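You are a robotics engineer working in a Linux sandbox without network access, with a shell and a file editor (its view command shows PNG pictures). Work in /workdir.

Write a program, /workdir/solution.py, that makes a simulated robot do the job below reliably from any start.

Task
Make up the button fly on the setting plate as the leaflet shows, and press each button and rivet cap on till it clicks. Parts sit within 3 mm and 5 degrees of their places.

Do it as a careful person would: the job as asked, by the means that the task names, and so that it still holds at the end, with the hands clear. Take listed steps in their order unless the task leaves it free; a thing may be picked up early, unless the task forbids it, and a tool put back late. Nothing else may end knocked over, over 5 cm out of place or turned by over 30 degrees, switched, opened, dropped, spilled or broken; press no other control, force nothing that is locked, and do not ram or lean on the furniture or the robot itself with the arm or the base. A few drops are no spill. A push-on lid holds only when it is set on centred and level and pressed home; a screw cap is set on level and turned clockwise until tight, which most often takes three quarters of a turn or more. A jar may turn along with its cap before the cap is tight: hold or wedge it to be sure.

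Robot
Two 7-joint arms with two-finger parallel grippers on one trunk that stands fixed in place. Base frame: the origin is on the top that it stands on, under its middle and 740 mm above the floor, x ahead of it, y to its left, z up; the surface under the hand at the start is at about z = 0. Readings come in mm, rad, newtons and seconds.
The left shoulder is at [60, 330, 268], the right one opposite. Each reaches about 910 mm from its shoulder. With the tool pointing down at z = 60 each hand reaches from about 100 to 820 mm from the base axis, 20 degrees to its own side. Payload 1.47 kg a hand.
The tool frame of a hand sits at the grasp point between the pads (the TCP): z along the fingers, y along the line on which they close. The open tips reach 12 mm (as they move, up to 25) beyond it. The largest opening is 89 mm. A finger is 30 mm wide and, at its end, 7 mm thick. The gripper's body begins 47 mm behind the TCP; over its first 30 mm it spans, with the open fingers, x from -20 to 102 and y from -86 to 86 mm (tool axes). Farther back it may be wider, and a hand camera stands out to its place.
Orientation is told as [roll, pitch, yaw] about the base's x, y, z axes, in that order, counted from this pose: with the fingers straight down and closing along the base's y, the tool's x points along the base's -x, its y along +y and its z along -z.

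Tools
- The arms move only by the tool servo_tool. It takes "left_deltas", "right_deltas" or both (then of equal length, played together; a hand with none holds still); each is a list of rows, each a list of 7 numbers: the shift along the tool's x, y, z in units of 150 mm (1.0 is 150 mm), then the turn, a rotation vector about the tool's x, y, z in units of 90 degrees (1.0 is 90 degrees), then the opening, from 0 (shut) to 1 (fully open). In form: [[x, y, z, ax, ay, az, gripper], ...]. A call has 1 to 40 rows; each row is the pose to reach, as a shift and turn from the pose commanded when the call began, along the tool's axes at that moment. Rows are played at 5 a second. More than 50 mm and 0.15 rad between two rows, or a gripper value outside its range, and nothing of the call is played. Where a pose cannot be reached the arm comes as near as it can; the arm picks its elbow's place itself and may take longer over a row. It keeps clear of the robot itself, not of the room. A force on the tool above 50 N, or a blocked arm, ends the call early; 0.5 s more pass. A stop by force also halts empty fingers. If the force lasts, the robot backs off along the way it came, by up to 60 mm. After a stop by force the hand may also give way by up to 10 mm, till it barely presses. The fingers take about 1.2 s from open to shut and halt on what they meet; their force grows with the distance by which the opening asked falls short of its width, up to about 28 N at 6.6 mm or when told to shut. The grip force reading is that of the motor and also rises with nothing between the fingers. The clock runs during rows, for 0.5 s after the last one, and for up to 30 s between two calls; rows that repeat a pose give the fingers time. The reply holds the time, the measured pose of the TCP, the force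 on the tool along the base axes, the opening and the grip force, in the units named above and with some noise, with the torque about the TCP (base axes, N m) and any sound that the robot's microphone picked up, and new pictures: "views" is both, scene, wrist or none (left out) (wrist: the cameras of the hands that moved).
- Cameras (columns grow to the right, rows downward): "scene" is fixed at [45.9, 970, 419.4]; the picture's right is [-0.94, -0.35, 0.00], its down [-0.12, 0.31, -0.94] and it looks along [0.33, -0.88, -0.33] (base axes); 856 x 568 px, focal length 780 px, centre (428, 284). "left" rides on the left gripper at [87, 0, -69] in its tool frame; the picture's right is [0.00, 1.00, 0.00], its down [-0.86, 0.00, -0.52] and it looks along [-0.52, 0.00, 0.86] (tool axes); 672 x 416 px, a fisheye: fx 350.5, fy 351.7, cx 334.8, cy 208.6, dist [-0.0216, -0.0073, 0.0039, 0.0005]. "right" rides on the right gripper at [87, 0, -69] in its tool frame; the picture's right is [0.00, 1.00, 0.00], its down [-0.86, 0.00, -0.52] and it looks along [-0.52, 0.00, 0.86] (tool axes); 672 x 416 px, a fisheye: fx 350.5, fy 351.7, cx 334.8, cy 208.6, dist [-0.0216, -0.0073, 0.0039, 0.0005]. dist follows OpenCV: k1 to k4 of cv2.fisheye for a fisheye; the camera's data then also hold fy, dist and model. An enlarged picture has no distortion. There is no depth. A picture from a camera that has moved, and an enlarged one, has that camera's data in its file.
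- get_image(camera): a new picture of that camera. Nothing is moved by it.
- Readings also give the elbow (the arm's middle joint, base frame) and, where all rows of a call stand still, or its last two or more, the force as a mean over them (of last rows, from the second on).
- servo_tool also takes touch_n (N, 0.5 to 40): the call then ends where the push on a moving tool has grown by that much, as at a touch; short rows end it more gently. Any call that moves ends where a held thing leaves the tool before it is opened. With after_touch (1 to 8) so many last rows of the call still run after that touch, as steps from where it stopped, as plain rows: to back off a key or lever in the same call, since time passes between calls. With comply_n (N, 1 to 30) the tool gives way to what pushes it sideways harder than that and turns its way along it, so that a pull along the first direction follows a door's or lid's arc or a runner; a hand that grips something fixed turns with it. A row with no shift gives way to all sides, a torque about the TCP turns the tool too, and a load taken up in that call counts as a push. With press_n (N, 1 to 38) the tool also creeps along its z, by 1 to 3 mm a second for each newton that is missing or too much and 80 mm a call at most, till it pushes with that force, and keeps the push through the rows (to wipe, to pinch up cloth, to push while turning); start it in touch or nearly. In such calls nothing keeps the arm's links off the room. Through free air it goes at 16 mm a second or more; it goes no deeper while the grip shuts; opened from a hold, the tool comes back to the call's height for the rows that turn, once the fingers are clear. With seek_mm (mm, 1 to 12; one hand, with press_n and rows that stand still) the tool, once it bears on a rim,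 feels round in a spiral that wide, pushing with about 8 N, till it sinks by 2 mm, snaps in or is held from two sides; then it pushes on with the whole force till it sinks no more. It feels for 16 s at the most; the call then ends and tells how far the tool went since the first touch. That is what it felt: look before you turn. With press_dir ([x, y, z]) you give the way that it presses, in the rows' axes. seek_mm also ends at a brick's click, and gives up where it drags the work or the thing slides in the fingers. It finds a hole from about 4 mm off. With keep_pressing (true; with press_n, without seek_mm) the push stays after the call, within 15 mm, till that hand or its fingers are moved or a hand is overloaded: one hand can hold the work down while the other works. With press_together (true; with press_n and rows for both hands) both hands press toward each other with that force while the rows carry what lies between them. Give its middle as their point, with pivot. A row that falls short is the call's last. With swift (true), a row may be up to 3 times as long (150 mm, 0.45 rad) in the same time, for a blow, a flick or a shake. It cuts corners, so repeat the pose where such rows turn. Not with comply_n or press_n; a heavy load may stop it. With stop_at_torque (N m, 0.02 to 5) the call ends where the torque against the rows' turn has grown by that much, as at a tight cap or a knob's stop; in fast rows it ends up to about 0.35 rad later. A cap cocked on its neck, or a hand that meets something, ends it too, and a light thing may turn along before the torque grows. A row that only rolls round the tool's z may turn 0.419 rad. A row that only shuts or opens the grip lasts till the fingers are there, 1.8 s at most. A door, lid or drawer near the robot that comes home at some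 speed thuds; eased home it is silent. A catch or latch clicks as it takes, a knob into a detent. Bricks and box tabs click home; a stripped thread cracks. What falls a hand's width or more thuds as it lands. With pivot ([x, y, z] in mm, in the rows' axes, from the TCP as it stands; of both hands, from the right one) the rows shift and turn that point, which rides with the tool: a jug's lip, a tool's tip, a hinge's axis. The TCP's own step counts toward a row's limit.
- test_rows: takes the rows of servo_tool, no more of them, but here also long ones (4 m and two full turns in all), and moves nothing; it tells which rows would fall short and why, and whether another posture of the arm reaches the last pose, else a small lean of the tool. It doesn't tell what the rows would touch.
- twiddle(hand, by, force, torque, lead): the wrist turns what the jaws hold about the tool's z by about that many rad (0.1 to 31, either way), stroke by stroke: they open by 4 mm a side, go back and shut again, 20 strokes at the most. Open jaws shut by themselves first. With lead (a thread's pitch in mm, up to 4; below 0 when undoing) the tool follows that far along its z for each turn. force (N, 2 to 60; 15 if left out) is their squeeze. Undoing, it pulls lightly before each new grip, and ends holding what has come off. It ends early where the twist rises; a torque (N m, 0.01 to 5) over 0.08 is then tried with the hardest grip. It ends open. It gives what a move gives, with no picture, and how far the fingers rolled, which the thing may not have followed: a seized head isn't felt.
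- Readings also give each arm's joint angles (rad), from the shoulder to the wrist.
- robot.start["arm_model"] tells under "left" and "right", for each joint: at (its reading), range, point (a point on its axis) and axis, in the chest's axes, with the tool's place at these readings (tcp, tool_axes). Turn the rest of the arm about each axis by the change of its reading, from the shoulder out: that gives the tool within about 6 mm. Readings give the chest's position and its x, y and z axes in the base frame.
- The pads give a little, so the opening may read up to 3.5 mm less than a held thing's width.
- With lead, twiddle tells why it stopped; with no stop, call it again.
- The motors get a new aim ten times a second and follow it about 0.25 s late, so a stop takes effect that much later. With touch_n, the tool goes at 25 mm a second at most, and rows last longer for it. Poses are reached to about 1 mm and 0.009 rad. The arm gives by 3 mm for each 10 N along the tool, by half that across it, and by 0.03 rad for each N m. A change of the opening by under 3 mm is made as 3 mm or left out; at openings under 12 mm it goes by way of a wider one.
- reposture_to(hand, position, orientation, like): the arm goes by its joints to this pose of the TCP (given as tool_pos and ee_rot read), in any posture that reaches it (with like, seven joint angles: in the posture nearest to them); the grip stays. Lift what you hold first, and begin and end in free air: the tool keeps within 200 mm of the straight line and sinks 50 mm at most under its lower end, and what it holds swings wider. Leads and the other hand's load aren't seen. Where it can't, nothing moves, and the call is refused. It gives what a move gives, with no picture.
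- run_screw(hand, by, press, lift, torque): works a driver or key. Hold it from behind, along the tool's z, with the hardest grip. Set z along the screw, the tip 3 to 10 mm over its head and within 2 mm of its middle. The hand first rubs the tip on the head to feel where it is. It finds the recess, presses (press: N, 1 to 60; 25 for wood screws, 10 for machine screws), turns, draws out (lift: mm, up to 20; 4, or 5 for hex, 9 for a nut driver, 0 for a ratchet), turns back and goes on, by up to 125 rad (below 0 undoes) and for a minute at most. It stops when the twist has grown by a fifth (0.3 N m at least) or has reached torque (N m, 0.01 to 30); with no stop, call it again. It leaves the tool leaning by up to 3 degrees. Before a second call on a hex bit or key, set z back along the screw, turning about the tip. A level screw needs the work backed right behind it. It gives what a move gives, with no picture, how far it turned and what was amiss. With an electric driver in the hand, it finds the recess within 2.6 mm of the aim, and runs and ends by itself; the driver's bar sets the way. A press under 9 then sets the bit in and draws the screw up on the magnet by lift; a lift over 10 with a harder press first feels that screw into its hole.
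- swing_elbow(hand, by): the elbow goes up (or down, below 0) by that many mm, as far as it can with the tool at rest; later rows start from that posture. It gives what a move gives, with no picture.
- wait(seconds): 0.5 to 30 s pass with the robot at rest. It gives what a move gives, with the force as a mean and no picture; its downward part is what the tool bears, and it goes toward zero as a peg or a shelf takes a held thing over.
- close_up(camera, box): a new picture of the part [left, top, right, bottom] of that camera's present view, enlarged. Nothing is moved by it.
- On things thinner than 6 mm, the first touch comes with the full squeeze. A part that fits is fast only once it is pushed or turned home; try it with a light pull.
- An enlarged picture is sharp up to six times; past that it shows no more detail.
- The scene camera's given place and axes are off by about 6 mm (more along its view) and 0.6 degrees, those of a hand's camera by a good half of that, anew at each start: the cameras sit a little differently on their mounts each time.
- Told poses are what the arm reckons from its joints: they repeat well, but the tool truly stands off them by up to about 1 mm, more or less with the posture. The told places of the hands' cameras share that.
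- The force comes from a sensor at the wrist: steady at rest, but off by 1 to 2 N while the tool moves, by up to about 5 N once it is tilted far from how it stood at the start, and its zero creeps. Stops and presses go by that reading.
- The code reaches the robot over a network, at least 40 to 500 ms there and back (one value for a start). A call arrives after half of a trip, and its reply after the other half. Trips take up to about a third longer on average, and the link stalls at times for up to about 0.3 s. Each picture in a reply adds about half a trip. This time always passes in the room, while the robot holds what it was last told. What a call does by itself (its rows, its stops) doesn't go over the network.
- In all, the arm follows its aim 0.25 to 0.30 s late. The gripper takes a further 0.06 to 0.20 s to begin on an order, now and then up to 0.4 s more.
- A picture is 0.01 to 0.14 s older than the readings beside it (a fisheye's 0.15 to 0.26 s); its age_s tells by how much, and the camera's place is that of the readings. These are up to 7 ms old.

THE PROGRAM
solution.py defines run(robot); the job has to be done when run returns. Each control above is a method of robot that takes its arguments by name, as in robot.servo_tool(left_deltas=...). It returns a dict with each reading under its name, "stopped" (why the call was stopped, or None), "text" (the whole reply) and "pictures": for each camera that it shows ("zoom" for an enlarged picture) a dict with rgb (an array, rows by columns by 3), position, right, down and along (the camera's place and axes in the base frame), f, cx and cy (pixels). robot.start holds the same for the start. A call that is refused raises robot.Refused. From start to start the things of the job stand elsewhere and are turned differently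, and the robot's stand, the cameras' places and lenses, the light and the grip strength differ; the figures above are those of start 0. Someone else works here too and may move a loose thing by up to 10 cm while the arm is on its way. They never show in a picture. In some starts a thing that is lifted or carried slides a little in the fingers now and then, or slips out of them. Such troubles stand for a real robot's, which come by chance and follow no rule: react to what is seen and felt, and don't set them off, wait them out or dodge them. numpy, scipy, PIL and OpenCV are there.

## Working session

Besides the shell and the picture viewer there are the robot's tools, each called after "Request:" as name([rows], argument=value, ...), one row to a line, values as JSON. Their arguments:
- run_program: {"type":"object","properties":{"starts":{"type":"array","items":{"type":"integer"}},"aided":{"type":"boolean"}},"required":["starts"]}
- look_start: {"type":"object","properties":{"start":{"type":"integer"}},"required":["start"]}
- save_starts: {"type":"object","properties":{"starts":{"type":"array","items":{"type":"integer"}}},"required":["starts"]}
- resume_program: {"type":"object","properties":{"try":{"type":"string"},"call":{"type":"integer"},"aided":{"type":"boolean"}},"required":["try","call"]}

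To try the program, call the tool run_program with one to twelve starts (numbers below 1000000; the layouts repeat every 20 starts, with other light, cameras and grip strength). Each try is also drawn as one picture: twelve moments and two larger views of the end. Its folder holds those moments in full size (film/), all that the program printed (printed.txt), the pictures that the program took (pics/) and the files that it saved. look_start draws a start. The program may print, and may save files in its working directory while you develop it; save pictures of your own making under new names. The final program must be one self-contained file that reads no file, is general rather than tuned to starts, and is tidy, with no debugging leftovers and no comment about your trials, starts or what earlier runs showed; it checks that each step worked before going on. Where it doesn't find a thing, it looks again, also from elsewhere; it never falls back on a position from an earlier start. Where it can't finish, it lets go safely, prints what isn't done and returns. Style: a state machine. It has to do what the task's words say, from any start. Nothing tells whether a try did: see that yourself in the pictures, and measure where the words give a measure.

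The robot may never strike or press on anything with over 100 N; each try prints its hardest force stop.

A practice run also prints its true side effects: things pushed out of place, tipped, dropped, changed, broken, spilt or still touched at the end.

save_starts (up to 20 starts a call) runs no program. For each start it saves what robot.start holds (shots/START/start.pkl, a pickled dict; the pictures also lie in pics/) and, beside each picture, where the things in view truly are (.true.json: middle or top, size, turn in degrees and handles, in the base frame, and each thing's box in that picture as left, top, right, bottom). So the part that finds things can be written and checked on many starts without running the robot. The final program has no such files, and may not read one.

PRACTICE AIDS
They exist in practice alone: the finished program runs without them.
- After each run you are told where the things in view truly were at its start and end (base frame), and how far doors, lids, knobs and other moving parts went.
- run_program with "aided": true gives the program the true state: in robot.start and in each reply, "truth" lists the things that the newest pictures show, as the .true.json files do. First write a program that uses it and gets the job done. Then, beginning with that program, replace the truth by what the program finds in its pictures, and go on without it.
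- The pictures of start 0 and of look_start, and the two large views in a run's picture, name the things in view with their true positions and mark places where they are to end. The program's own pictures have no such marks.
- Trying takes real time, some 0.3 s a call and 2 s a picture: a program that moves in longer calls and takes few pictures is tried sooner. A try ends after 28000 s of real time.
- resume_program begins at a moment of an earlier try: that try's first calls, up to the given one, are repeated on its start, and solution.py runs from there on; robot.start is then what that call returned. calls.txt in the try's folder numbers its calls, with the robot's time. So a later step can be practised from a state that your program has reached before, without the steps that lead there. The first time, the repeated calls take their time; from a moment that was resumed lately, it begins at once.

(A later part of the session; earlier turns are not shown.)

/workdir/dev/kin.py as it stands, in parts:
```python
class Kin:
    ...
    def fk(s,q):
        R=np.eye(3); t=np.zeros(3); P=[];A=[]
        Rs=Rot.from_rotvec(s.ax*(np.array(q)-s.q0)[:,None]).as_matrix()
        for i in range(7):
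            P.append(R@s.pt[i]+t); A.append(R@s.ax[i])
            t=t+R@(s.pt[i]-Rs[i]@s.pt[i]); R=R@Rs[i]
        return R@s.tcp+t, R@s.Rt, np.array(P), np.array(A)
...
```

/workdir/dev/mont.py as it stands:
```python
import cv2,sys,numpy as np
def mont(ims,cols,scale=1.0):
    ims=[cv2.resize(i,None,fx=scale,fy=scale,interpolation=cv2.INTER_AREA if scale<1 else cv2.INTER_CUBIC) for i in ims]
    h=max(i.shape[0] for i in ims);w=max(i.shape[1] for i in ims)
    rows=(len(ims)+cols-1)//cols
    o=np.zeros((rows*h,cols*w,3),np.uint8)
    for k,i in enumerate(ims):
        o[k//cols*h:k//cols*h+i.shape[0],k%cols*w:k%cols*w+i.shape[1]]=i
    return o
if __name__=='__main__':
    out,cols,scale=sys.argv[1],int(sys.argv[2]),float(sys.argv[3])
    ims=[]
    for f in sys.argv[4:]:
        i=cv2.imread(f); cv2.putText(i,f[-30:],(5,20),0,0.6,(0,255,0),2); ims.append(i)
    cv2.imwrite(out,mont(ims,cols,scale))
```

Request:
run_program(starts=[2], aided=true)

```text
start 2: the program ran to its end; ended at 325 s after 170 calls; force stops 0; side effects: none; picture: runs/004_start2/film.png
truly, at the start (base frame, mm): button tack middle [195.0, -5.0, 15.0], turned -90.0 degrees; button tack middle [207.0, -40.0, 15.0], turned -90.0 degrees; button tack middle [326.0, -147.0, 15.0], turned 30.0 degrees; button tack middle [193.0, -190.0, 6.0], turned -36.0 degrees; button tack middle [225.0, -190.0, 6.0], turned -66.0 degrees; rivet post middle [391.0, 64.0, 16.0], turned 15.0 degrees; rivet post middle [326.0, 25.0, 16.0], turned -40.0 degrees; denim fly piece middle [349.0, 373.0, 25.0], turned -90.0 degrees; leather patch middle [410.0, -40.0, 23.0], turned 0.0 degrees; jeans button middle [260.0, 0.0, 14.0], turned -90.0 degrees; jeans button middle [171.0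, 88.0, 14.0], turned -62.0 degrees; jeans button middle [324.0, -98.0, 14.0], turned 17.0 degrees; jeans button middle [451.0, -130.0, 14.0], turned 52.0 degrees; jeans button middle [138.0, -56.0, 5.0], turned 79.0 degrees; rivet cap middle [435.0, -183.0, 6.0], turned 180.0 degrees; rivet cap middle [361.0, -171.0, 13.0], turned 127.0 degrees
truly, at the end (base frame, mm): button tack middle [195.0, -5.0, 15.0], turned -90.0 degrees; button tack middle [207.0, -40.0, 15.0], turned -90.0 degrees; button tack middle [326.0, -147.0, 15.0], turned 30.0 degrees; button tack middle [193.0, -190.0, 6.0], turned -36.0 degrees; button tack middle [225.0, -190.0, 6.0], turned -66.0 degrees; rivet post middle [391.0, 64.0, 16.0], turned 15.0 degrees; rivet post middle [326.0, 25.0, 16.0], turned -40.0 degrees; denim fly piece middle [349.0, 373.0, 25.0], turned -90.0 degrees; leather patch middle [410.0, -40.0, 23.0], turned 0.0 degrees; jeans button middle [260.0, 0.0, 14.0], turned -90.0 degrees; jeans button middle [171.0, 88.0, 14.0], turned -62.0 degrees; jeans button middle [324.0, -98.0, 14.0], turned 17.0 degrees; jeans button middle [451.0, -130.0, 14.0], turned 52.0 degrees; jeans button middle [138.0, -56.0, 5.0], turned 79.0 degrees; rivet cap middle [435.0, -183.0, 6.0], turned 180.0 degrees; rivet cap middle [361.0, -171.0, 13.0], turned 127.0 degrees
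.0] w 88.9 0.0  308.4
    ['hardest press of base, trunk or arm so far: 44 N', 'stops so far: 7']
right go [346.2 150.   70. ] err [-0.5 -0.3  0.2] [-0.004 -0.002 -0.003] F [0.0, 0.3, 0.0] w 88.9 0.0  309.7
    ['hardest press of base, trunk or arm so far: 44 N', 'stops so far: 7']
right go [346.5 150.   70. ] err [-0.  0.  0.] [-0.004 -0.002 -0.003] F [0.2, 0.1, 0.2] w 88.9 0.1  311.0
    ['hardest press of base, trunk or arm so far: 44 N', 'stops so far: 7']
right go [346.5 150.3  70. ] err [-0.  -0.2  0. ] [-0.004 -0.002 -0.003] F [0.1, 0.2, 0.0] w 88.9 0.1  312.2
    ['hardest press of base, trunk or arm so far: 44 N', 'stops so far: 7']
right go [346.5 150.6  70. ] err [-0.  -0.5  0. ] [-0.004 -0.002 -0.003] F [0.1, 0.1, 0.2] w 88.9 0.1  313.3
    ['hardest press of base, trunk or arm so far: 44 N', 'stops so far: 7']
right go [346.5 150.9  70. ] err [-0.5 -0.  -0.2] [-0.004 -0.002 -0.003] F [0.1, 0.0, 0.1] w 88.9 0.0  314.5
    ['hardest press of base, trunk or arm so far: 44 N', 'stops so far: 7']
right go [346.5 151.2  70. ] err [-0.4 -0.4 -0.1] [-0.004 -0.002 -0.003] F [0.1, 0.1, 0.0] w 88.9 0.0  315.9
    ['hardest press of base, trunk or arm so far: 44 N', 'stops so far: 7']
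right go [346.5 151.5  70. ] err [-0.5 -0.7 -0.1] [-0.004 -0.002 -0.003] F [0.0, 0.1, 0.0] w 88.9 0.1  317.1
    ['hardest press of base, trunk or arm so far: 44 N', 'stops so far: 7']
right go [346.5 151.8  70. ] err [-0.6  0.1  0. ] [-0.004 -0.002 -0.003] F [0.1, 0.1, 0.2] w 88.9 0.1  318.4
    ['hardest press of base, trunk or arm so far: 44 N', 'stops so far: 7']
right go [346.5 151.8  69.7] err [-0.5 -0.   0.2] [-0.004 -0.002 -0.003] F [0.0, 0.2, 0.2] w 88.9 0.0  319.5
    ['hardest press of base, trunk or arm so far: 44 N', 'stops so far: 7']
right go [346.5 151.8  69.4] err [-0.5 -0.   0.5] [-0.004 -0.002 -0.003] F [0.1, 0.1, 0.0] w 88.9 0.0  320.8
    ['hardest press of base, trunk or arm so far: 44 N', 'stops so far: 7']
right go [346.5 151.8  69.1] err [-0.5 -0.   0.8] [-0.004 -0.002 -0.003] F [0.1, 0.2, 0.2] w 88.9 0.0  322.0
    ['hardest press of base, trunk or arm so far: 44 N', 'stops so far: 7']
right go [346.5 151.8  68.8] err [-0.4  0.1 -0.2] [-0.004 -0.002 -0.003] F [0.2, 0.0, 0.0] w 88.9 0.0  323.2
    ['hardest press of base, trunk or arm so far: 44 N', 'stops so far: 7']
right go [346.5 151.8  68.5] err [-0.4  0.1  0.2] [-0.004 -0.002 -0.003] F [0.1, 0.1, 0.0] w 88.9 0.1  324.5
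    ['hardest press of base, trunk or arm so far: 44 N', 'stops so far: 7']
```

```bash
cd /workdir; grep -v "^    \['hardest" runs/004_start2/printed.txt | sed 's/right go //; s/stopped in row//; s/(right hand): the force on the tool changed.*//; s/  */ /g' | awk '/^touch/{t=1} /260. -200. 100/{t=0} {if(t && $0 ~ /(42|80|55)\.\] err/) next; print}' | cut -c1-170 | head -125
```

```text
left go [330. 300. 300.] err [ 0.4 -0.2 -0.2] [0. 0. 0.002] F [0.2, 0.0, -0.1] w 88.9 0.2 2.8
post [260, -100, 150] [ 0.854 -0.469 0. 2.724 0. 0.887 -2.287] -> [0.86, -0.469, -0.007, 2.724, -0.003, 0.887, -2.29] [ 0.6 0.1 -0.1] 9.7 None []
[ 260. -100. 60.] err [-0.3 0.2 0.1] [-0. 0.002 0.002] F [0.2, -0.1, -0.1] w 88.9 0.1 11.3
touch
[ 260. -100. 17.] err [0. 0. 4.2] [0.002 0. 0.002] F [0.1, 0.2, 0.5] w 88.9 0.4 29 
 at [ 260. -100. 21.2] [0.862, -0.047, -0.007, 2.84, 0.002, 0.349, -2.29]
[ 260. -100. 17.] err [ 0.2 0. 13.1] [ 0.002 -0. -0.007] F [0.1, 0.0, 0.3] w 60.1 0.0 18 
 at [ 260.2 -100. 30.1] [0.857, -0.086, -0.003, 2.84, 0.002, 0.387, -2.283]
[ 260. -100. 17.] err [ 0.2 -0.2 15.8] [-0.007 -0.002 0.004] F [0.1, -0.1, 0.3] w 44.7 0.1 14 
 at [ 260.2 -100.2 32.8] [0.855, -0.096, 0.002, 2.836, -0.016, 0.405, -2.274]
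[ 260. -100. 17.] err [-0.1 0. 16.7] [0.002 0. 0.004] F [-0.1, 0.2, 0.7] w 34.1 0.0 13 
 at [ 259.9 -100. 33.7] [0.857, -0.101, -0.002, 2.84, 0.002, 0.403, -2.292]
[ 260. -100. 17.] err [ 0. 0. 17.3] [ 0. 0. -0.005] F [0.1, -0.2, 0.4] w 24.7 0.1 12 
 at [ 260. -100. 34.3] [0.855, -0.103, 0.0, 2.838, 0.002, 0.407, -2.283]
[ 260. -100. 17.] err [ 0.2 0. 17.4] [0. 0. 0.003] F [0.1, -0.1, 0.4] w 18.7 0.3 12 
 at [ 260.2 -100. 34.4] [0.855, -0.103, 0.0, 2.838, 0.002, 0.407, -2.29]
[ 260. -100. 17.] err [-0.3 -0.1 17.2] [0. 0. 0.003] F [0.3, -0.2, 0.2] w 12.0 0.1 12 
 at [ 259.7 -100.1 34.2] [0.853, -0.103, 0.002, 2.838, 0.002, 0.407, -2.292]
[ 260. -100. 17.] err [ 0. 0.4 16.8] [ 0. 0. -0.005] F [0.2, -0.2, 0.4] w 2.1 0.0 13 
 at [260. -99.6 33.8] [0.853, -0.101, 0.003, 2.838, 0.002, 0.405, -2.283]
[ 260. -100. 17.] err [-0.2 0.2 16.3] [0. 0. 0.004] F [0.1, 0.0, 0.3] w 0.0 22.4 13 
 at [259.8 -99.8 33.3] [0.853, -0.099, 0.003, 2.838, 0.002, 0.403, -2.29]
[260. 120. 30.] err [ 0.3 -0.2 15.3] [ 0. 0. -0.005] F [0.1, -0.1, 0.7] w 0.0 22.3 15 
 at [260.3 119.8 45.3] [0.986, 0.365, 0.166, 2.152, -0.099, 0.632, -1.915]
 ['the right forearm leant on something, up to 44 N', 'hardest press of base, trunk or arm so far: 44 N', 'stops so far: 1']
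 at [ 285.6 -199.1 77. ] [0.525, -0.445, -0.002, 2.957, 0.009, 0.635, -2.623]
[ 290. -240. 17.] err [-0.6 0.1 7.3] [-0. -0.002 -0.001] F [0.4, -0.3, 0.4] w 0.0 22.4 25 
 at [ 289.4 -239.9 24.3] [0.449, -0.25, -0.098, 3.032, -0.052, 0.365, -2.733]
[ 260. -200. 100.] err [ 15.2 -18.8 -27.8] [-0.007 -0.005 0. ] F [0.3, -0.2, 0.2] w 88.9 0.0 3 (right hand): the arm was blocked (forearm on somethi 105.5
 ['the right forearm leant on something, up to 52 N', 'hardest press of base, trunk or arm so far: 44 N', 'stops so far: 2']
 at [ 275.2 -218.8 72.2] [0.422, -0.517, 0.073, 3.021, 0.056, 0.639, -2.697]
[ 435.1 -184.2 83. ] err [ 0.086 -0.3 -0.539] [-0.003 0.002 -0.004] F [0.0, -0.3, -0.2] w 88.9 0.0 108.0
[ 418.6 -144.1 111. ] err [ 0.418 -0.318 0.488] [-0.001 -0. -0.001] F [0.2, -0.1, 0.0] w 88.9 0.1 111.9
[ 297.8 -170.4 122.4] err [15.229 2.637 -3.32 ] [ 0.019 0.037 -0.136] F [0.2, 0.1, -0.1] w 88.9 0.0 10 (right hand): the arm was blocked (forearm on someth 116.2
 ['the right forearm leant on something, up to 57 N', 'hardest press of base, trunk or arm so far: 44 N', 'stops so far: 3']
 at [ 313. -167.8 119.1] [0.525, -0.614, 0.257, 3.025, -0.595, 0.492, -1.644]
[324.1 -99.2 91. ] err [ 0.286 0.1 -0.239] [0.004 0.004 0.002] F [0.1, -0.1, 0.1] w 88.9 0.1 119.6
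[307.6 -59.1 119. ] err [-0.082 0.182 -0.412] [-0.003 -0.001 0.001] F [0.0, -0.1, 0.0] w 88.9 0.1 123.5
[186.8 -85.4 130.4] err [ 0.229 0.237 -0.12 ] [-0.001 0.002 -0.002] F [0.3, 0.1, 0.0] w 88.9 0.1 127.4
[ 326.1 -148.2 92. ] err [-132.414 58.9 35.161] [-0.031 -0.521 -0.086] F [0.1, 0.3, -0.2] w 88.9 0.0 2 (right hand): the arm was blocked (forearm on somethi 129.4
 ['the right forearm leant on something, up to 28 N', 'hardest press of base, trunk or arm so far: 44 N', 'stops so far: 4']
 at [193.7 -89.3 127.2] [1.107, -0.602, 0.318, 2.943, -0.492, 0.789, -1.325]
[ 309.6 -108.1 120. ] err [ 0.018 -0.018 -0.012] [-0.002 0.001 -0.001] F [0.0, 0.0, 0.1] w 88.9 0.0 133.3
 ['the right forearm leant on something, up to 7 N', 'hardest press of base, trunk or arm so far: 44 N', 'stops so far: 4']
[ 188.8 -134.4 131.4] err [49.529 23.637 -5.02 ] [ 0.089 0.115 -0.442] F [0.0, 0.1, -0.1] w 88.9 0.1 7 (right hand): the arm was blocked (forearm on somethi 137.2
 ['the right forearm leant on something, up to 39 N', 'hardest press of base, trunk or arm so far: 44 N', 'stops so far: 5']
 at [ 238.3 -110.8 126.4] [0.923, -0.515, 0.243, 2.862, -0.412, 0.826, -1.162]
[ 361.1 -172.2 90. ] err [-88.714 44.9 26.061] [-0.054 -0.301 -0.396] F [0.5, 0.1, -0.3] w 88.9 0.1 3 (right hand): the arm was blocked (forearm on somethi 139.4
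 ['the right forearm leant on something, up to 28 N', 'hardest press of base, trunk or arm so far: 44 N', 'stops so far: 6']
 at [ 272.4 -127.3 116.1] [0.888, -0.49, 0.033, 2.885, -0.431, 0.71, -1.501]
[ 344.6 -132.1 118. ] err [ 0.418 -0.018 0.688] [-0.001 -0. -0.001] F [0.1, 0.1, 0.2] w 88.9 0.1 142.9
[ 223.8 -158.4 129.4] err [56.229 25.237 -6.12 ] [ 0.102 0.131 -0.507] F [0.2, 0.0, -0.1] w 88.9 0.0 7 (right hand): the arm was blocked (forearm on somethi 146.7
 ['the right forearm leant on something, up to 37 N', 'hardest press of base, trunk or arm so far: 44 N', 'stops so far: 7']
 at [ 280. -133.2 123.3] [0.827, -0.482, 0.136, 2.859, -0.485, 0.77, -1.216]
[326.1 23.8 93. ] err [ 0.386 -0.2 0.161] [-0.002 -0.002 0.001] F [-0.1, -0.3, 0.0] w 88.9 0.2 150.2
[307.1 70.2 128.4] err [-0.633 0.284 0.217] [ 0.002 -0.002 -0.001] F [0.1, -0.1, 0.0] w 88.9 0.0 154.0
[188.8 37.6 132.4] err [-0.471 -0.063 0.08 ] [-0. -0.001 0.003] F [0.0, 0.2, 0.1] w 88.9 0.0 157.9
[250. -60. 150.] err [0.3 0. 0.2] [-0. 0.002 -0.003] F [0.2, -0.1, 0.2] w 88.9 0.1 161.8
[135.4 -35.6 116.3] err [-0.652 -0.182 0.493] [-0.001 -0. 0.001] F [0.1, 0.1, 0.2] w 88.9 0.2 164.0
[153.7 -42.8 116.3] err [-0.42 0.359 0.793] [ 0. 0. -0.001] F [0.0, -0.1, 0.2] w 88.9 0.0 168.0
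[269.6 -49.3 128.2] err [-0.042 -0.38 0.538] [0.003 0.001 0.004] F [0.0, -0.4, 0.2] w 88.9 0.0 171.7
[250. -60. 150.] err [-0.3 -0.5 -0.3] [0.002 0.002 0.001] F [0.0, -0.3, 0.0] w 88.9 0.0 176.0
[344.9 148.8 137.5] err [-0.038 0. 0.391] [-0.002 -0.003 0.003] F [0.0, -0.4, 0.3] w 88.9 0.1 179.9
[284.3 148.8 139.9] err [-0.224 -0.1 0.326] [-0.002 -0.002 -0. ] F [0.1, -0.1, 0.1] w 88.9 0.1 183.2
[293. 130.7 139.9] err [-0.572 -0.345 0.726] [ 0.003 -0.003 0.003] F [0.0, 0.0, 0.1] w 88.9 0.1 186.9
[298.8 157.8 141.8] err [ 0.06 -0.131 0.362] [-0.003 -0.003 -0.002] F [-0.1, 0.0, 0.0] w 88.9 0.0 191.5
[307.8 163.5 141.8] err [-0.442 0.039 0.362] [-0.002 0.003 -0.001] F [0.1, 0.2, 0.2] w 88.9 0.1 195.1
[299. 149.7 142.1] err [-0.244 0.05 -0.008] [-0.002 -0.002 -0.003] F [0.3, 0.1, -0.2] w 88.9 0.2 199.8
[311. 119.2 237.4] err [-0.078 -0.248 0.38 ] [-0.003 0.002 0.002] F [0.2, -0.2, 0.1] w 88.9 0.0 204.4
[378.1 148.8 121.9] err [-0.204 0. 0.264] [ 0.002 -0.003 -0. ] F [0.1, -0.4, 0.2] w 88.9 0.0 209.0
[346.8 120.9 112.7] err [-0.354 -0.302 0.689] [-0.001 -0.003 0.004] F [0.2, -0.3, 0.3] w 88.9 0.2 212.1
[298.4 143.8 239.2] err [ 0.065 -0.808 0.806] [-0.002 -0.006 -0.005] F [0.1, -0.1, 0.3] w 88.9 0.0 215.3
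[382.5 148.8 77.6] err [-0.054 0.1 0.438] [ 0.002 0.002 -0.003] F [0.2, -0.3, 0.2] w 88.9 0.1 218.6
[350.3 148.8 88.5] err [-0.272 -0.7 0.328] [-0. -0.002 -0.004] F [0.1, -0.1, 0.1] w 88.9 0.0 221.6
[345.8 144.7 88.5] err [-0.092 -0.151 0.328] [ 0.004 -0. -0.001] F [0.2, 0.0, -0.1] w 88.9 0.1 225.6
precision
[345. 150. 70.] err [-0.4 -0.2 0.3] [-0.002 -0.002 -0.002] F [0.4, -0.1, 0.2] w 88.9 0.0 229.3
[345. 150. 80.] err [ 0. -0.4 0.7] [-0.003 -0.002 -0.004] F [0.2, 0.0, 0.1] w 88.9 0.1 230.5
[345. 150. 70.] err [-0.1 -0.1 0.4] [-0.004 -0.002 -0.005] F [0.1, -0.1, 0.1] w 88.9 0.0 231.7
[345. 150. 80.] err [-0.4 -0.3 0.2] [-0.004 -0.002 -0.003] F [0.3, 0.0, 0.2] w 88.9 0.0 233.0
[345. 150. 70.] err [-0.4 -0.7 -0.3] [-0.004 -0.002 -0.005] F [0.1, -0.6, -0.2] w 88.9 0.1 234.2
[345. 150. 80.] err [ 0.1 -0.6 0.4] [-0.004 -0.002 -0.003] F [0.0, 0.1, 0.1] w 88.9 0.1 235.5
[345. 150. 70.] err [-0.4 -0.2 0.1] [-0.004 -0.002 -0.003] F [0.1, -0.2, 0.0] w 88.9 0.0 236.7
[345. 150. 80.] err [-0.3 -0.5 0.3] [-0.004 -0.002 -0.003] F [0.2, 0.1, 0.1] w 88.9 0.1 238.0
[345. 150. 70.] err [-0.5 0.1 0.3] [-0.004 -0.002 -0.005] F [0.1, 0.0, 0.0] w 88.9 0.1 239.3
[355. 150. 70.] err [-0.7 -0.1 0. ] [-0.004 0. -0.003] F [0.1, -0.1, -0.2] w 88.9 0.2 240.6
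[345. 150. 70.] err [-0.4 -0.1 0.4] [-0.004 -0.002 -0.003] F [0.2, -0.1, 0.0] w 88.9 0.1 241.8
[345. 160. 70.] err [-0.4 0.2 0.1] [-0.004 -0.002 -0.003] F [0.1, -0.3, -0.2] w 88.9 0.1 243.0
[345. 150. 70.] err [-0.7 0.2 0. ] [-0.002 -0.002 -0.003] F [0.4, 0.0, 0.2] w 88.9 0.0 244.2
[355. 150. 70.] err [-0.9 0.3 0. ] [-0.004 0. -0.003] F [0.3, -0.1, 0.0] w 88.9 0.1 245.4
[345. 150. 70.] err [-0.5 0.2 0.3] [-0.002 -0.002 -0.003] F [0.4, -0.2, 0.3] w 88.9 0.1 246.7
[345. 160. 70.] err [-0.4 -0.8 0.5] [-0.004 -0.002 -0.005] F [-0.1, -0.1, -0.1] w 88.9 0.1 247.9
[345. 150. 70.] err [-0.1 -0.4 0.1] [-0.002 -0.002 -0.003] F [-0.1, 0.2, 0.2] w 88.9 0.1 249.1
[345. 150. 80.] err [-0.5 -0.3 0.3] [-0.004 -0.002 -0.003] F [0.0, 0.2, 0.2] w 88.9 0.0 250.5
[345. 150. 70.] err [ 0. -0.1 0. ] [-0.004 0. -0.005] F [0.1, -0.3, 0.2] w 88.9 0.1 251.9
[345. 150. 80.] err [-0.1 -0.5 0.7] [-0.004 -0.002 -0.005] F [0.3, -0.2, -0.1] w 88.9 0.1 253.3
[345. 150. 70.] err [-0.3 0.2 0.1] [-0.004 -0.002 -0.003] F [0.0, -0.1, -0.1] w 88.9 0.0 254.8
[345. 150. 80.] err [ 0. -0.1 0. ] [-0.004 -0.002 -0.003] F [0.0, -0.1, 0.1] w 88.9 0.1 256.2
[345. 150. 70.] err [-0.3 0.2 0.5] [-0.004 -0.002 -0.003] F [0.1, 0.1, -0.2] w 88.9 0.1 257.6
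[345. 150. 80.] err [-0.6 -0.1 0.4] [-0.004 -0.002 -0.003] F [0.1, -0.1, -0.1] w 88.9 0.0 259.1
[345. 150. 70.] err [-0.2 0.2 0.3] [-0.004 -0.002 -0.005] F [0.1, 0.0, 0.1] w 88.9 0.1 260.5
[355. 150. 70.] err [-0.8 0.6 0.4] [-0.004 0. -0.003] F [0.1, 0.0, 0.1] w 88.9 0.1 261.9
[345. 150. 70.] err [ 0.1 -0.4 0.2] [-0.004 -0.002 -0.005] F [0.1, -0.1, 0.0] w 88.9 0.0 263.4
[345. 160. 70.] err [0. 0.4 0.6] [-0.004 -0.002 -0.003] F [0.0, 0.0, 0.0] w 88.9 0.1 264.9
[345. 150. 70.] err [-0.9 0.1 0.5] [-0.002 -0.002 -0.003] F [0.0, 0.1, 0.0] w 88.9 0.0 266.4
[355. 150. 70.] err [-0.1 -0.1 0.6] [-0.004 0. -0.003] F [-0.1, 0.2, 0.1] w 88.9 0.0 267.9
[345. 150. 70.] err [-0.4 -0.2 -0.4] [-0.004 -0.002 -0.003] F [0.0, -0.1, 0.1] w 88.9 0.0 269.3
[345. 160. 70.] err [-0.5 -0.1 0. ] [-0.004 -0.002 -0.003] F [0.0, 0.1, 0.3] w 88.9 0.1 270.8
[345. 150. 70.] err [-0.4 0.4 0.7] [-0.002 -0.002 -0.003] F [0.0, 0.0, 0.0] w 88.9 0.0 272.3
[345. 150. 80.] err [-0.6 0. 0.7] [-0.004 -0.002 -0.003] F [0.2, -0.1, 0.0] w 88.9 0.0 274.3
[345. 150. 70.] err [-0.2 0. 0. ] [-0.004 -0.002 -0.003] F [0.1, -0.1, 0.0] w 88.9 0.1 276.3
[345. 150. 80.] err [-0.5 -0.5 0.4] [-0.004 -0.002 -0.003] F [0.0, 0.1, 0.0] w 88.9 0.0 278.4
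[345. 150. 70.] err [ 0. -0.5 0.2] [-0.004 -0.002 -0.003] F [0.1, 0.0, 0.2] w 88.9 0.0 280.4
[345. 150. 80.] err [-0.6 -0.7 0.2] [-0.004 -0.002 -0.003] F [0.1, 0.1, 0.0] w 88.9 0.1 282.4
[345. 150. 70.] err [-0.2 0.1 0.7] [-0.004 -0.002 -0.003] F [0.1, 0.2, 0.1] w 88.9 0.0 284.4
[345. 150. 80.] err [-0.5 -0.5 0.4] [-0.004 -0.002 -0.003] F [0.2, 0.1, 0.1] w 88.9 0.0 286.4
[345. 150. 70.] err [ 0. -0.3 0.1] [-0.004 -0.002 -0.005] F [0.3, 0.1, 0.1] w 88.9 0.0 288.5
[355. 150. 70.] err [-0.2 0.2 0.7] [-0.004 0. -0.003] F [0.1, 0.2, 0.1] w 88.9 0.1 290.5
[345. 150. 70.] err [-0.9 -0.2 0.5] [-0.002 -0.002 -0.003] F [0.2, 0.1, -0.1] w 88.9 0.0 292.5
[345. 160. 70.] err [-0.3 -0.1 0.2] [-0.004 -0.002 -0.003] F [0.1, 0.2, 0.0] w 88.9 0.0 294.5
[345. 150. 70.] err [-1.1 0. 0. ] [-0.002 -0.002 -0.003] F [0.1, 0.4, 0.0] w 88.9 0.0 296.6
[355. 150. 70.] err [-0.3 -0.4 0.6] [-0.004 0. -0.003] F [0.2, 0.1, 0.2] w 88.9 0.1 298.6
[345. 150. 70.] err [-0.1 -0.2 0.4] [-0.004 -0.002 -0.003] F [0.3, 0.1, 0.0] w 88.9 0.0 300.6
[345. 160. 70.] err [-0.2 -0.5 0.3] [-0.004 -0.002 -0.003] F [0.2, 0.1, 0.1] w 88.9 0.1 302.8
[345. 150. 70.] err [-0.8 0.2 0. ] [-0.004 -0.002 -0.003] F [-0.2, 0.2, 0.2] w 88.9 0.0 304.8
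```

```bash
cd /workdir; cat > dev/pic.py <<'E'
import json,cv2,numpy as np
def load(p):
    p=p[:-4] if p.endswith('.png') else p
    d=json.load(open(p+'.json'))
    for k in ('position','right','down','along','dist'):
        if k in d: d[k]=np.array(d[k])
    d['rgb']=cv2.imread(p+'.png')[:,:,::-1].copy(); return d
def proj(d,P):
    v=(np.asarray(P,float)-d['position'])@np.array([d['right'],d['down'],d['along']]).T
    if d.get('model')=='fisheye':
        r=np.hypot(v[...,0],v[...,1])+1e-9; t=np.arctan2(r,v[...,2]); k=d['dist']
        s=t*(1+k[0]*t**2+k[1]*t**4+k[2]*t**6+k[3]*t**8)/r
    else: s=1/v[...,2]
    return np.stack([d['cx']+d['f']*s*v[...,0],d['cy']+d.get('fy',d['f'])*s*v[...,1]],-1)
def ortho(d,x0,x1,y0,y1,z,res):
    X,Y=np.meshgrid(np.arange(x1,x0,-res),np.arange(y1,y0,-res),indexing='ij')
    u=proj(d,np.stack([X,Y,0*X+z],-1)).astype(np.float32)
    return cv2.remap(d['rgb'],u[...,0],u[...,1],cv2.INTER_LINEAR)
E
python3 - <<'E'
exec(open('/workdir/dev/base.py').read()); exec(open('/workdir/dev/kin.py').read()); exec(open('/workdir/dev/pic.py').read())
d=pickle.load(open('/workdir/shots/2/start.pkl','rb'))
k=Kin(d['arm_model']['right'],np.array(d['chest position']))
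for q in ([0.525, -0.445, -0.002, 2.957, 0.009, 0.635, -2.623],[0.422, -0.517, 0.073, 3.021, 0.056, 0.639, -2.697],[0.525, -0.614, 0.257, 3.025, -0.595, 0.492, -1.644],[1.107, -0.602, 0.318, 2.943, -0.492, 0.789, -1.325],[0.923, -0.515, 0.243, 2.862, -0.412, 0.826, -1.162],[0.888, -0.49, 0.033, 2.885, -0.431, 0.71, -1.501],[0.827, -0.482, 0.136, 2.859, -0.485, 0.77, -1.216],[0.449, -0.25, -0.098, 3.032, -0.052, 0.365, -2.733],[0.86, -0.469, -0.007, 2.724, -0.003, 0.887, -2.29],k.q0):
    x,R,P,A=k.fk(q); print(P[3].round(),P[4].round(),A[3],A[5])
o=[]
for f in ('runs/002_start0/pics/013_right','shots/2/pics/000_right','shots/2/pics/000_scene'):
    im=ortho(load(f),-200,900,-700,700,0,2).copy()
    for y in range(-700,700,100): cv2.line(im,((700-y)//2,0),((700-y)//2,550),(0,255,0) if y==0 else (0,120,0),1)
    for x in range(-200,900,100): cv2.line(im,(0,(900-x)//2),(700,(900-x)//2),(0,255,0) if x==0 else (0,120,0),1)
    o.append(im)
cv2.imwrite('dev/m1.png',np.hstack(o)[:,:,::-1])
E
P=runs/004_start2/pics; ls $P/*.png | xargs -n1 basename | tr '\n' ' '; python3 dev/mont.py dev/m2.png 6 0.48 $(ls $P/*zoom.png | head -18)
```

```text
[  -8. -369.  555.] [ 221. -237.  324.] [-0.5    0.866  0.001] [-0.493  0.87   0.006]
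[ -32. -367.  549.] [ 207. -250.  319.] [-0.466  0.884 -0.036] [-0.426  0.904 -0.003]
[ -57. -382.  537.] [ 173. -215.  331.] [-0.665  0.733 -0.146] [-0.828  0.282 -0.485]
[ -11. -434.  538.] [  81. -151.  351.] [-0.965  0.194 -0.177] [-0.859 -0.171 -0.482]
[ -10. -402.  548.] [ 135. -143.  361.] [-0.9    0.419 -0.119] [-0.915  0.112 -0.389]
[   1. -400.  551.] [ 179. -172.  353.] [-0.794  0.608 -0.016] [-0.904  0.306 -0.298]
[  -6. -391.  552.] [ 174. -161.  358.] [-0.811  0.582 -0.063] [-0.898  0.229 -0.376]
[  43. -344.  565.] [ 221. -270.  271.] [-0.347  0.938  0.024] [-0.392  0.92   0.006]
[   4. -395.  553.] [ 211. -158.  397.] [-0.754  0.657  0.003] [-0.755  0.656  0.001]
[  24. -201.  534.] [ 366. -282.  526.] [ 0.202  0.891 -0.406] [0.32  0.948 0.   ]
000_left.png 000_right.png 000_scene.png 058_zoom.png 060_zoom.png 063_zoom.png 065_zoom.png 068_zoom.png 070_zoom.png 072_zoom.png 075_zoom.png 077_zoom.png 079_zoom.png 082_zoom.png 084_zoom.png 086_zoom.png 089_zoom.png 091_zoom.png 094_right.png 095_zoom.png 096_right.png 097_zoom.png 098_right.png 100_zoom.png 102_right.png 103_zoom.png 104_right.png 106_zoom.png 107_right.png 108_zoom.png 109_right.png 110_zoom.png 111_right.png 113_zoom.png 114_right.png 115_zoom.png 116_right.png 117_zoom.png 118_right.png 120_zoom.png 121_right.png 122_zoom.png 123_right.png 124_zoom.png 126_zoom.png 129_zoom.png 131_zoom.png 
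```

View /workdir/dev/m1.png

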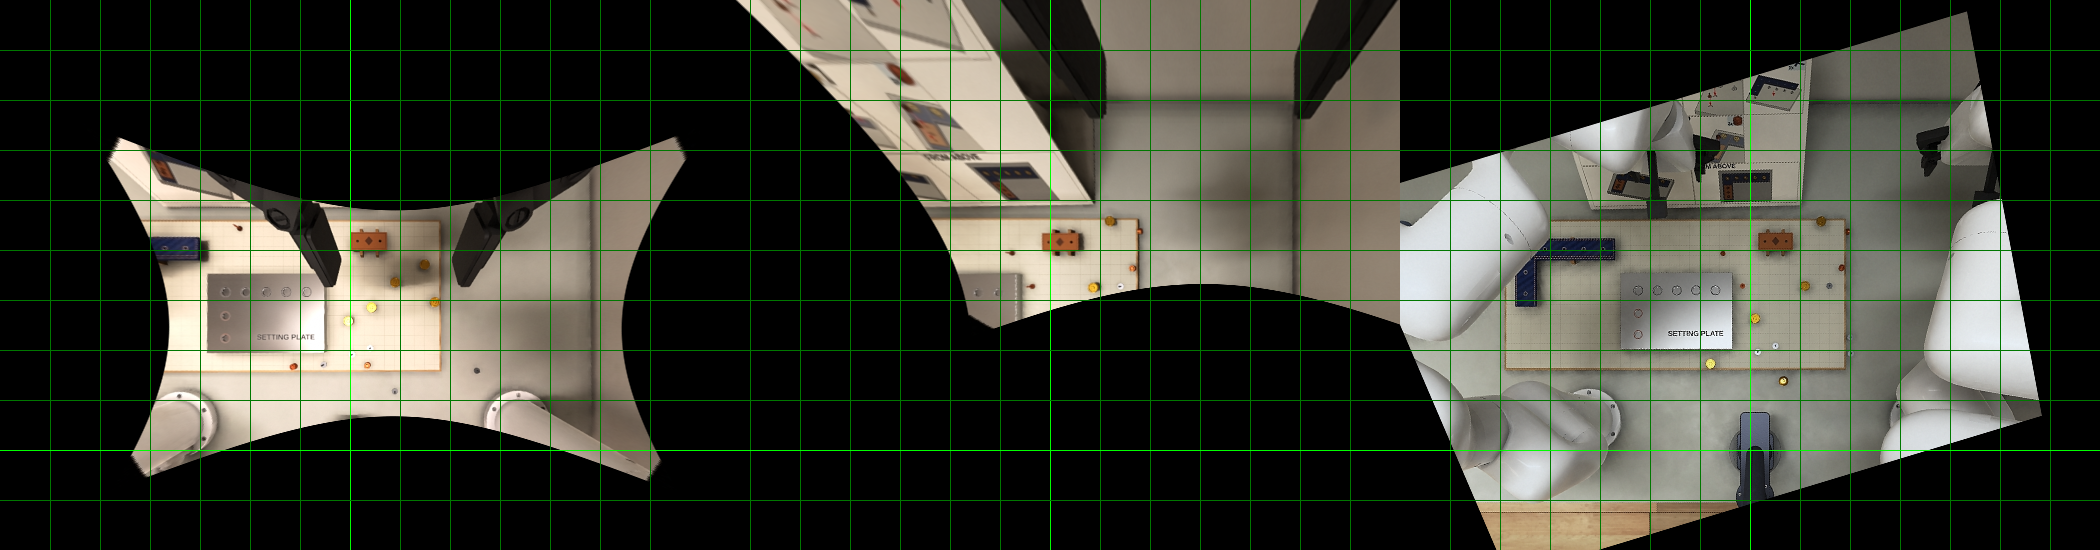

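View /workdir/dev/m2.png

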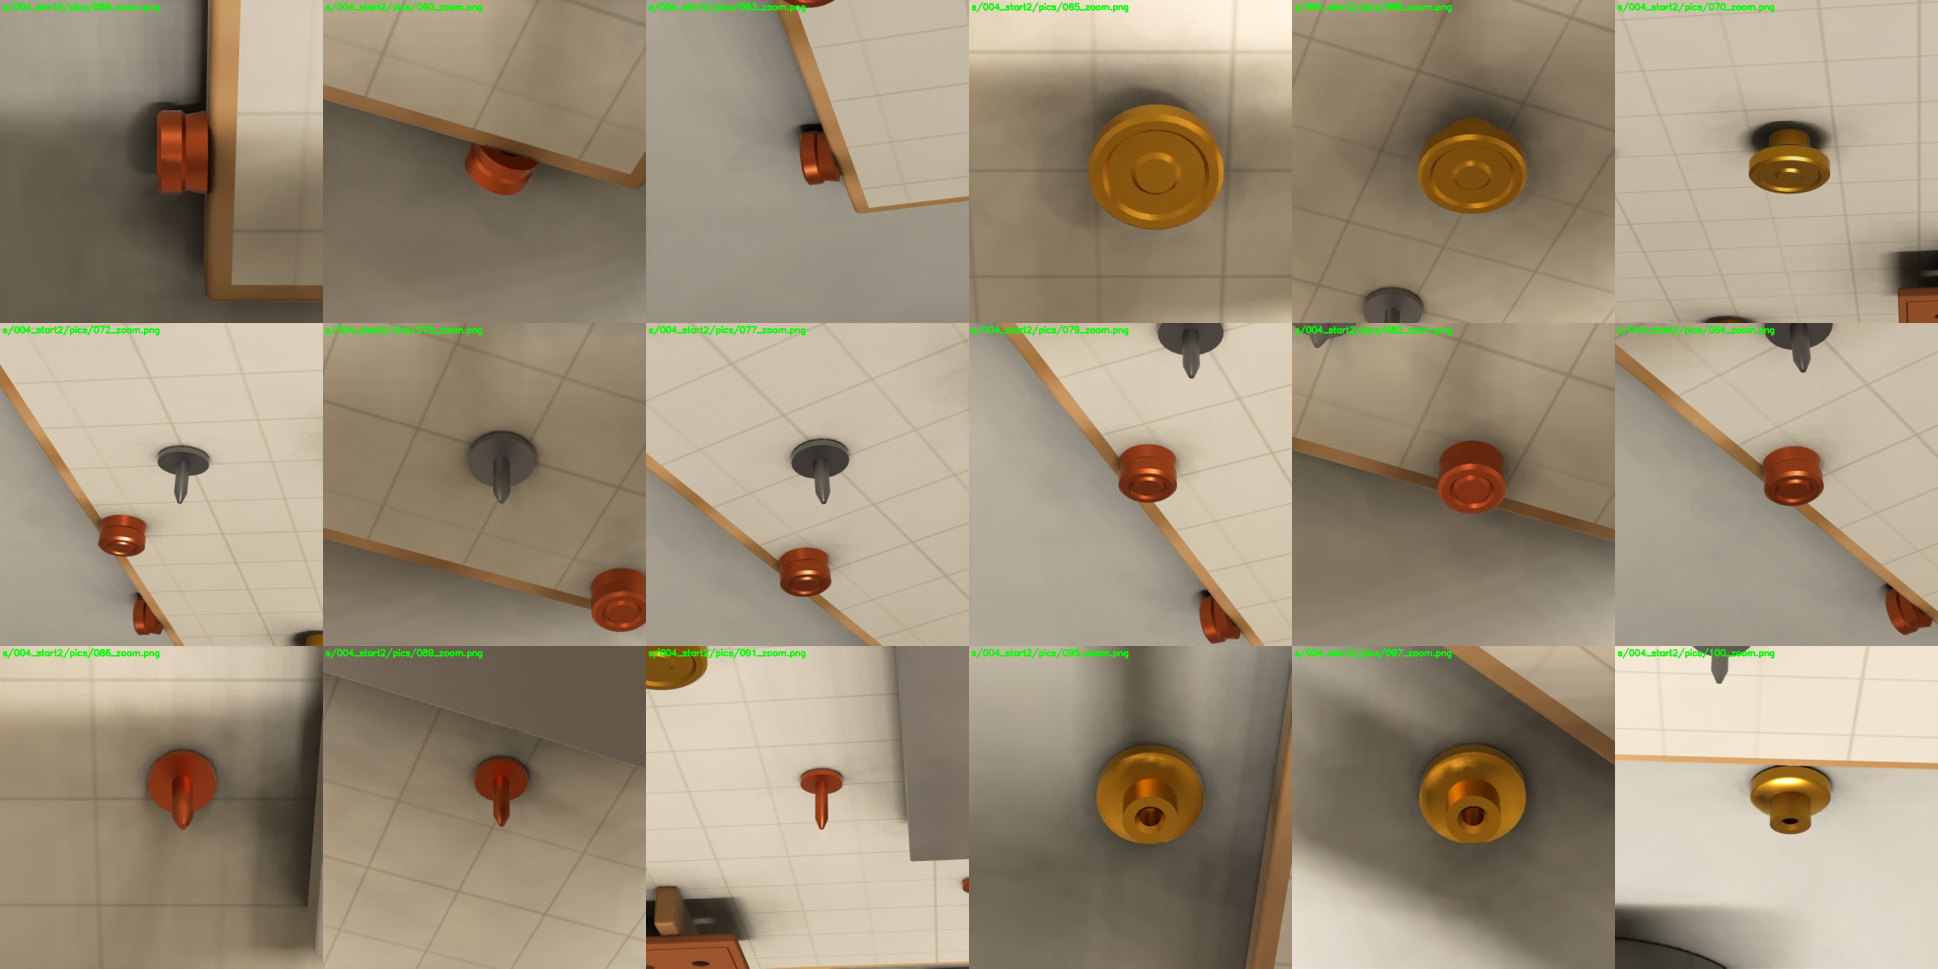

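View /workdir/runs/004_start2/film.png

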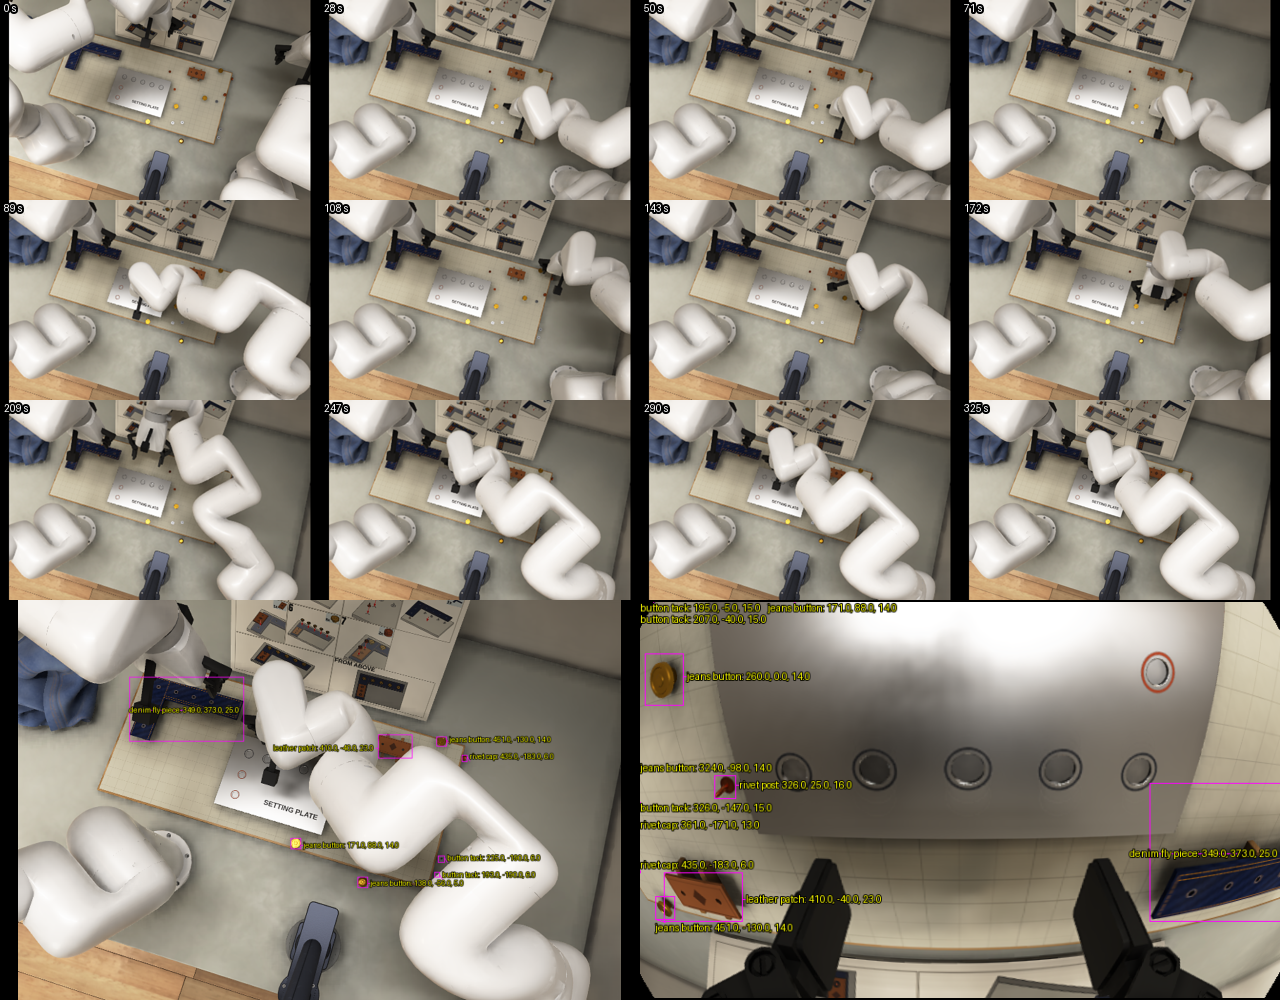

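```bash
cd /workdir
cat > dev/ba.py <<'E'
exec(open('/workdir/dev/base.py').read()); exec(open('/workdir/dev/pic.py').read())
from scipy.optimize import least_squares
from scipy.ndimage import map_coordinates, gaussian_filter
def ring(d,c,z,r):
    g=gaussian_filter(np.log(d['rgb'][...,1].astype(float)+10),0.6)
    a=np.linspace(0,2*np.pi,72,endpoint=False); e=np.stack([np.cos(a),np.sin(a),0*a],1)
    def S(P): u=proj(d,P); return map_coordinates(g,[u[...,1],u[...,0]],order=1,cval=np.nan)
    c=np.array([c[0],c[1],z],float)
    for span,st in ((7,.3),(.4,.03)):
        o=np.stack(np.meshgrid(np.arange(-span,span,st),np.arange(-span,span,st),[0]),-1).reshape(-1,1,3)
        sc=(np.clip(S(c+o+e*(r+.9))-S(c+o+e*(r+.25)),-.5,.5)+np.clip(S(c+o+e*(r-.9))-S(c+o+e*(r-.25)),-.5,.5)).mean(1)
        if np.isnan(sc).all(): return None,0
        k=np.nanargmax(sc); c=c+o[k,0]
    return c,sc[k]
P='/workdir/runs/004_start2/pics/'
guess=[(315,88),(315,128),(315,168),(315,208),(315,248),(268,248),(223,248)]
obs=[]
for n in (103,106,108,110,113,115,117,120,122,124):
    d=load(P+'%03d_zoom'%n); out=[]
    for i,c in enumerate(guess):
        best=max((ring(d,c,21,r)+(r,) for r in ((8.6,8.9,9.2) if i<5 else (7.6,7.9,8.2))),key=lambda t:t[1])
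        if best[1]>0.25: obs.append((d,i,proj(d,best[0]),n)); out.append((i,*np.round(best[0][:2],1).tolist(),round(float(best[1]),2),best[2]))
    print(n,out)
pickle.dump(obs,open('/workdir/dev/obs.pkl','wb'))
def res(x):
    r=[]
    for d,i,u,n in obs:
        C=np.array([d['right'],d['down'],d['along']]).T; e=dict(d); e['position']=d['position']+C@x[:3]
        e['right'],e['down'],e['along']=(C@Rot.from_rotvec(x[3:6]).as_matrix()).T
        X=np.r_[x[7+2*i:9+2*i],x[6]]
        r+=list((proj(e,X)-u)*np.linalg.norm(X-e['position'])/d['f'])
    return np.r_[r,x[:3]*0.03,x[3:6]*20,(x[7:]-np.ravel(guess))*1e-3]
s=least_squares(res,np.r_[np.zeros(6),21,np.ravel(guess)],loss='soft_l1',f_scale=0.3)
print(s.x[:7],np.degrees(s.x[3:6])); print(s.x[7:].reshape(-1,2))
r=s.fun[:2*len(obs)].reshape(-1,2)
for n in sorted({o[3] for o in obs}): m=[o[3]==n for o in obs]; print(n,r[m].mean(0),r[m].std(0))
E
python3 dev/ba.py; P=runs/004_start2/pics; python3 dev/mont.py dev/m2.png 3 0.9 $P/{103,106,131}_zoom.png
```

```text
103 [(0, 316.2, 81.7, 1.0, 8.6)]
106 [(0, 316.5, 81.6, 1.0, 8.6)]
108 [(0, 315.2, 81.6, 1.0, 8.6)]
110 [(0, 317.0, 81.1, 1.0, 8.6)]
113 [(0, 317.6, 80.6, 0.78, 8.6)]
115 []
117 []
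120 [(0, 316.2, 81.9, 1.0, 8.6)]
122 [(0, 316.0, 81.6, 1.0, 8.6)]
124 [(0, 315.7, 81.8, 1.0, 8.6)]
[-1.675 -0.293  3.205 -0.001  0.002  0.007 21.088] [-0.048  0.1    0.427]
[[315.571  81.485]
 [315.    128.   ]
 [315.    168.   ]
 [315.    208.   ]
 [315.    248.   ]
 [268.    248.   ]
 [223.    248.   ]]
103 [0.007 0.091] [0. 0.]
106 [ 0.022 -0.091] [0. 0.]
108 [-0.154 -0.063] [0. 0.]
110 [ 0.216 -0.01 ] [0. 0.]
113 [-0.163  0.093] [0. 0.]
120 [-0.076 -0.009] [0. 0.]
122 [0.134 0.007] [0. 0.]
124 [ 0.026 -0.014] [0. 0.]
```

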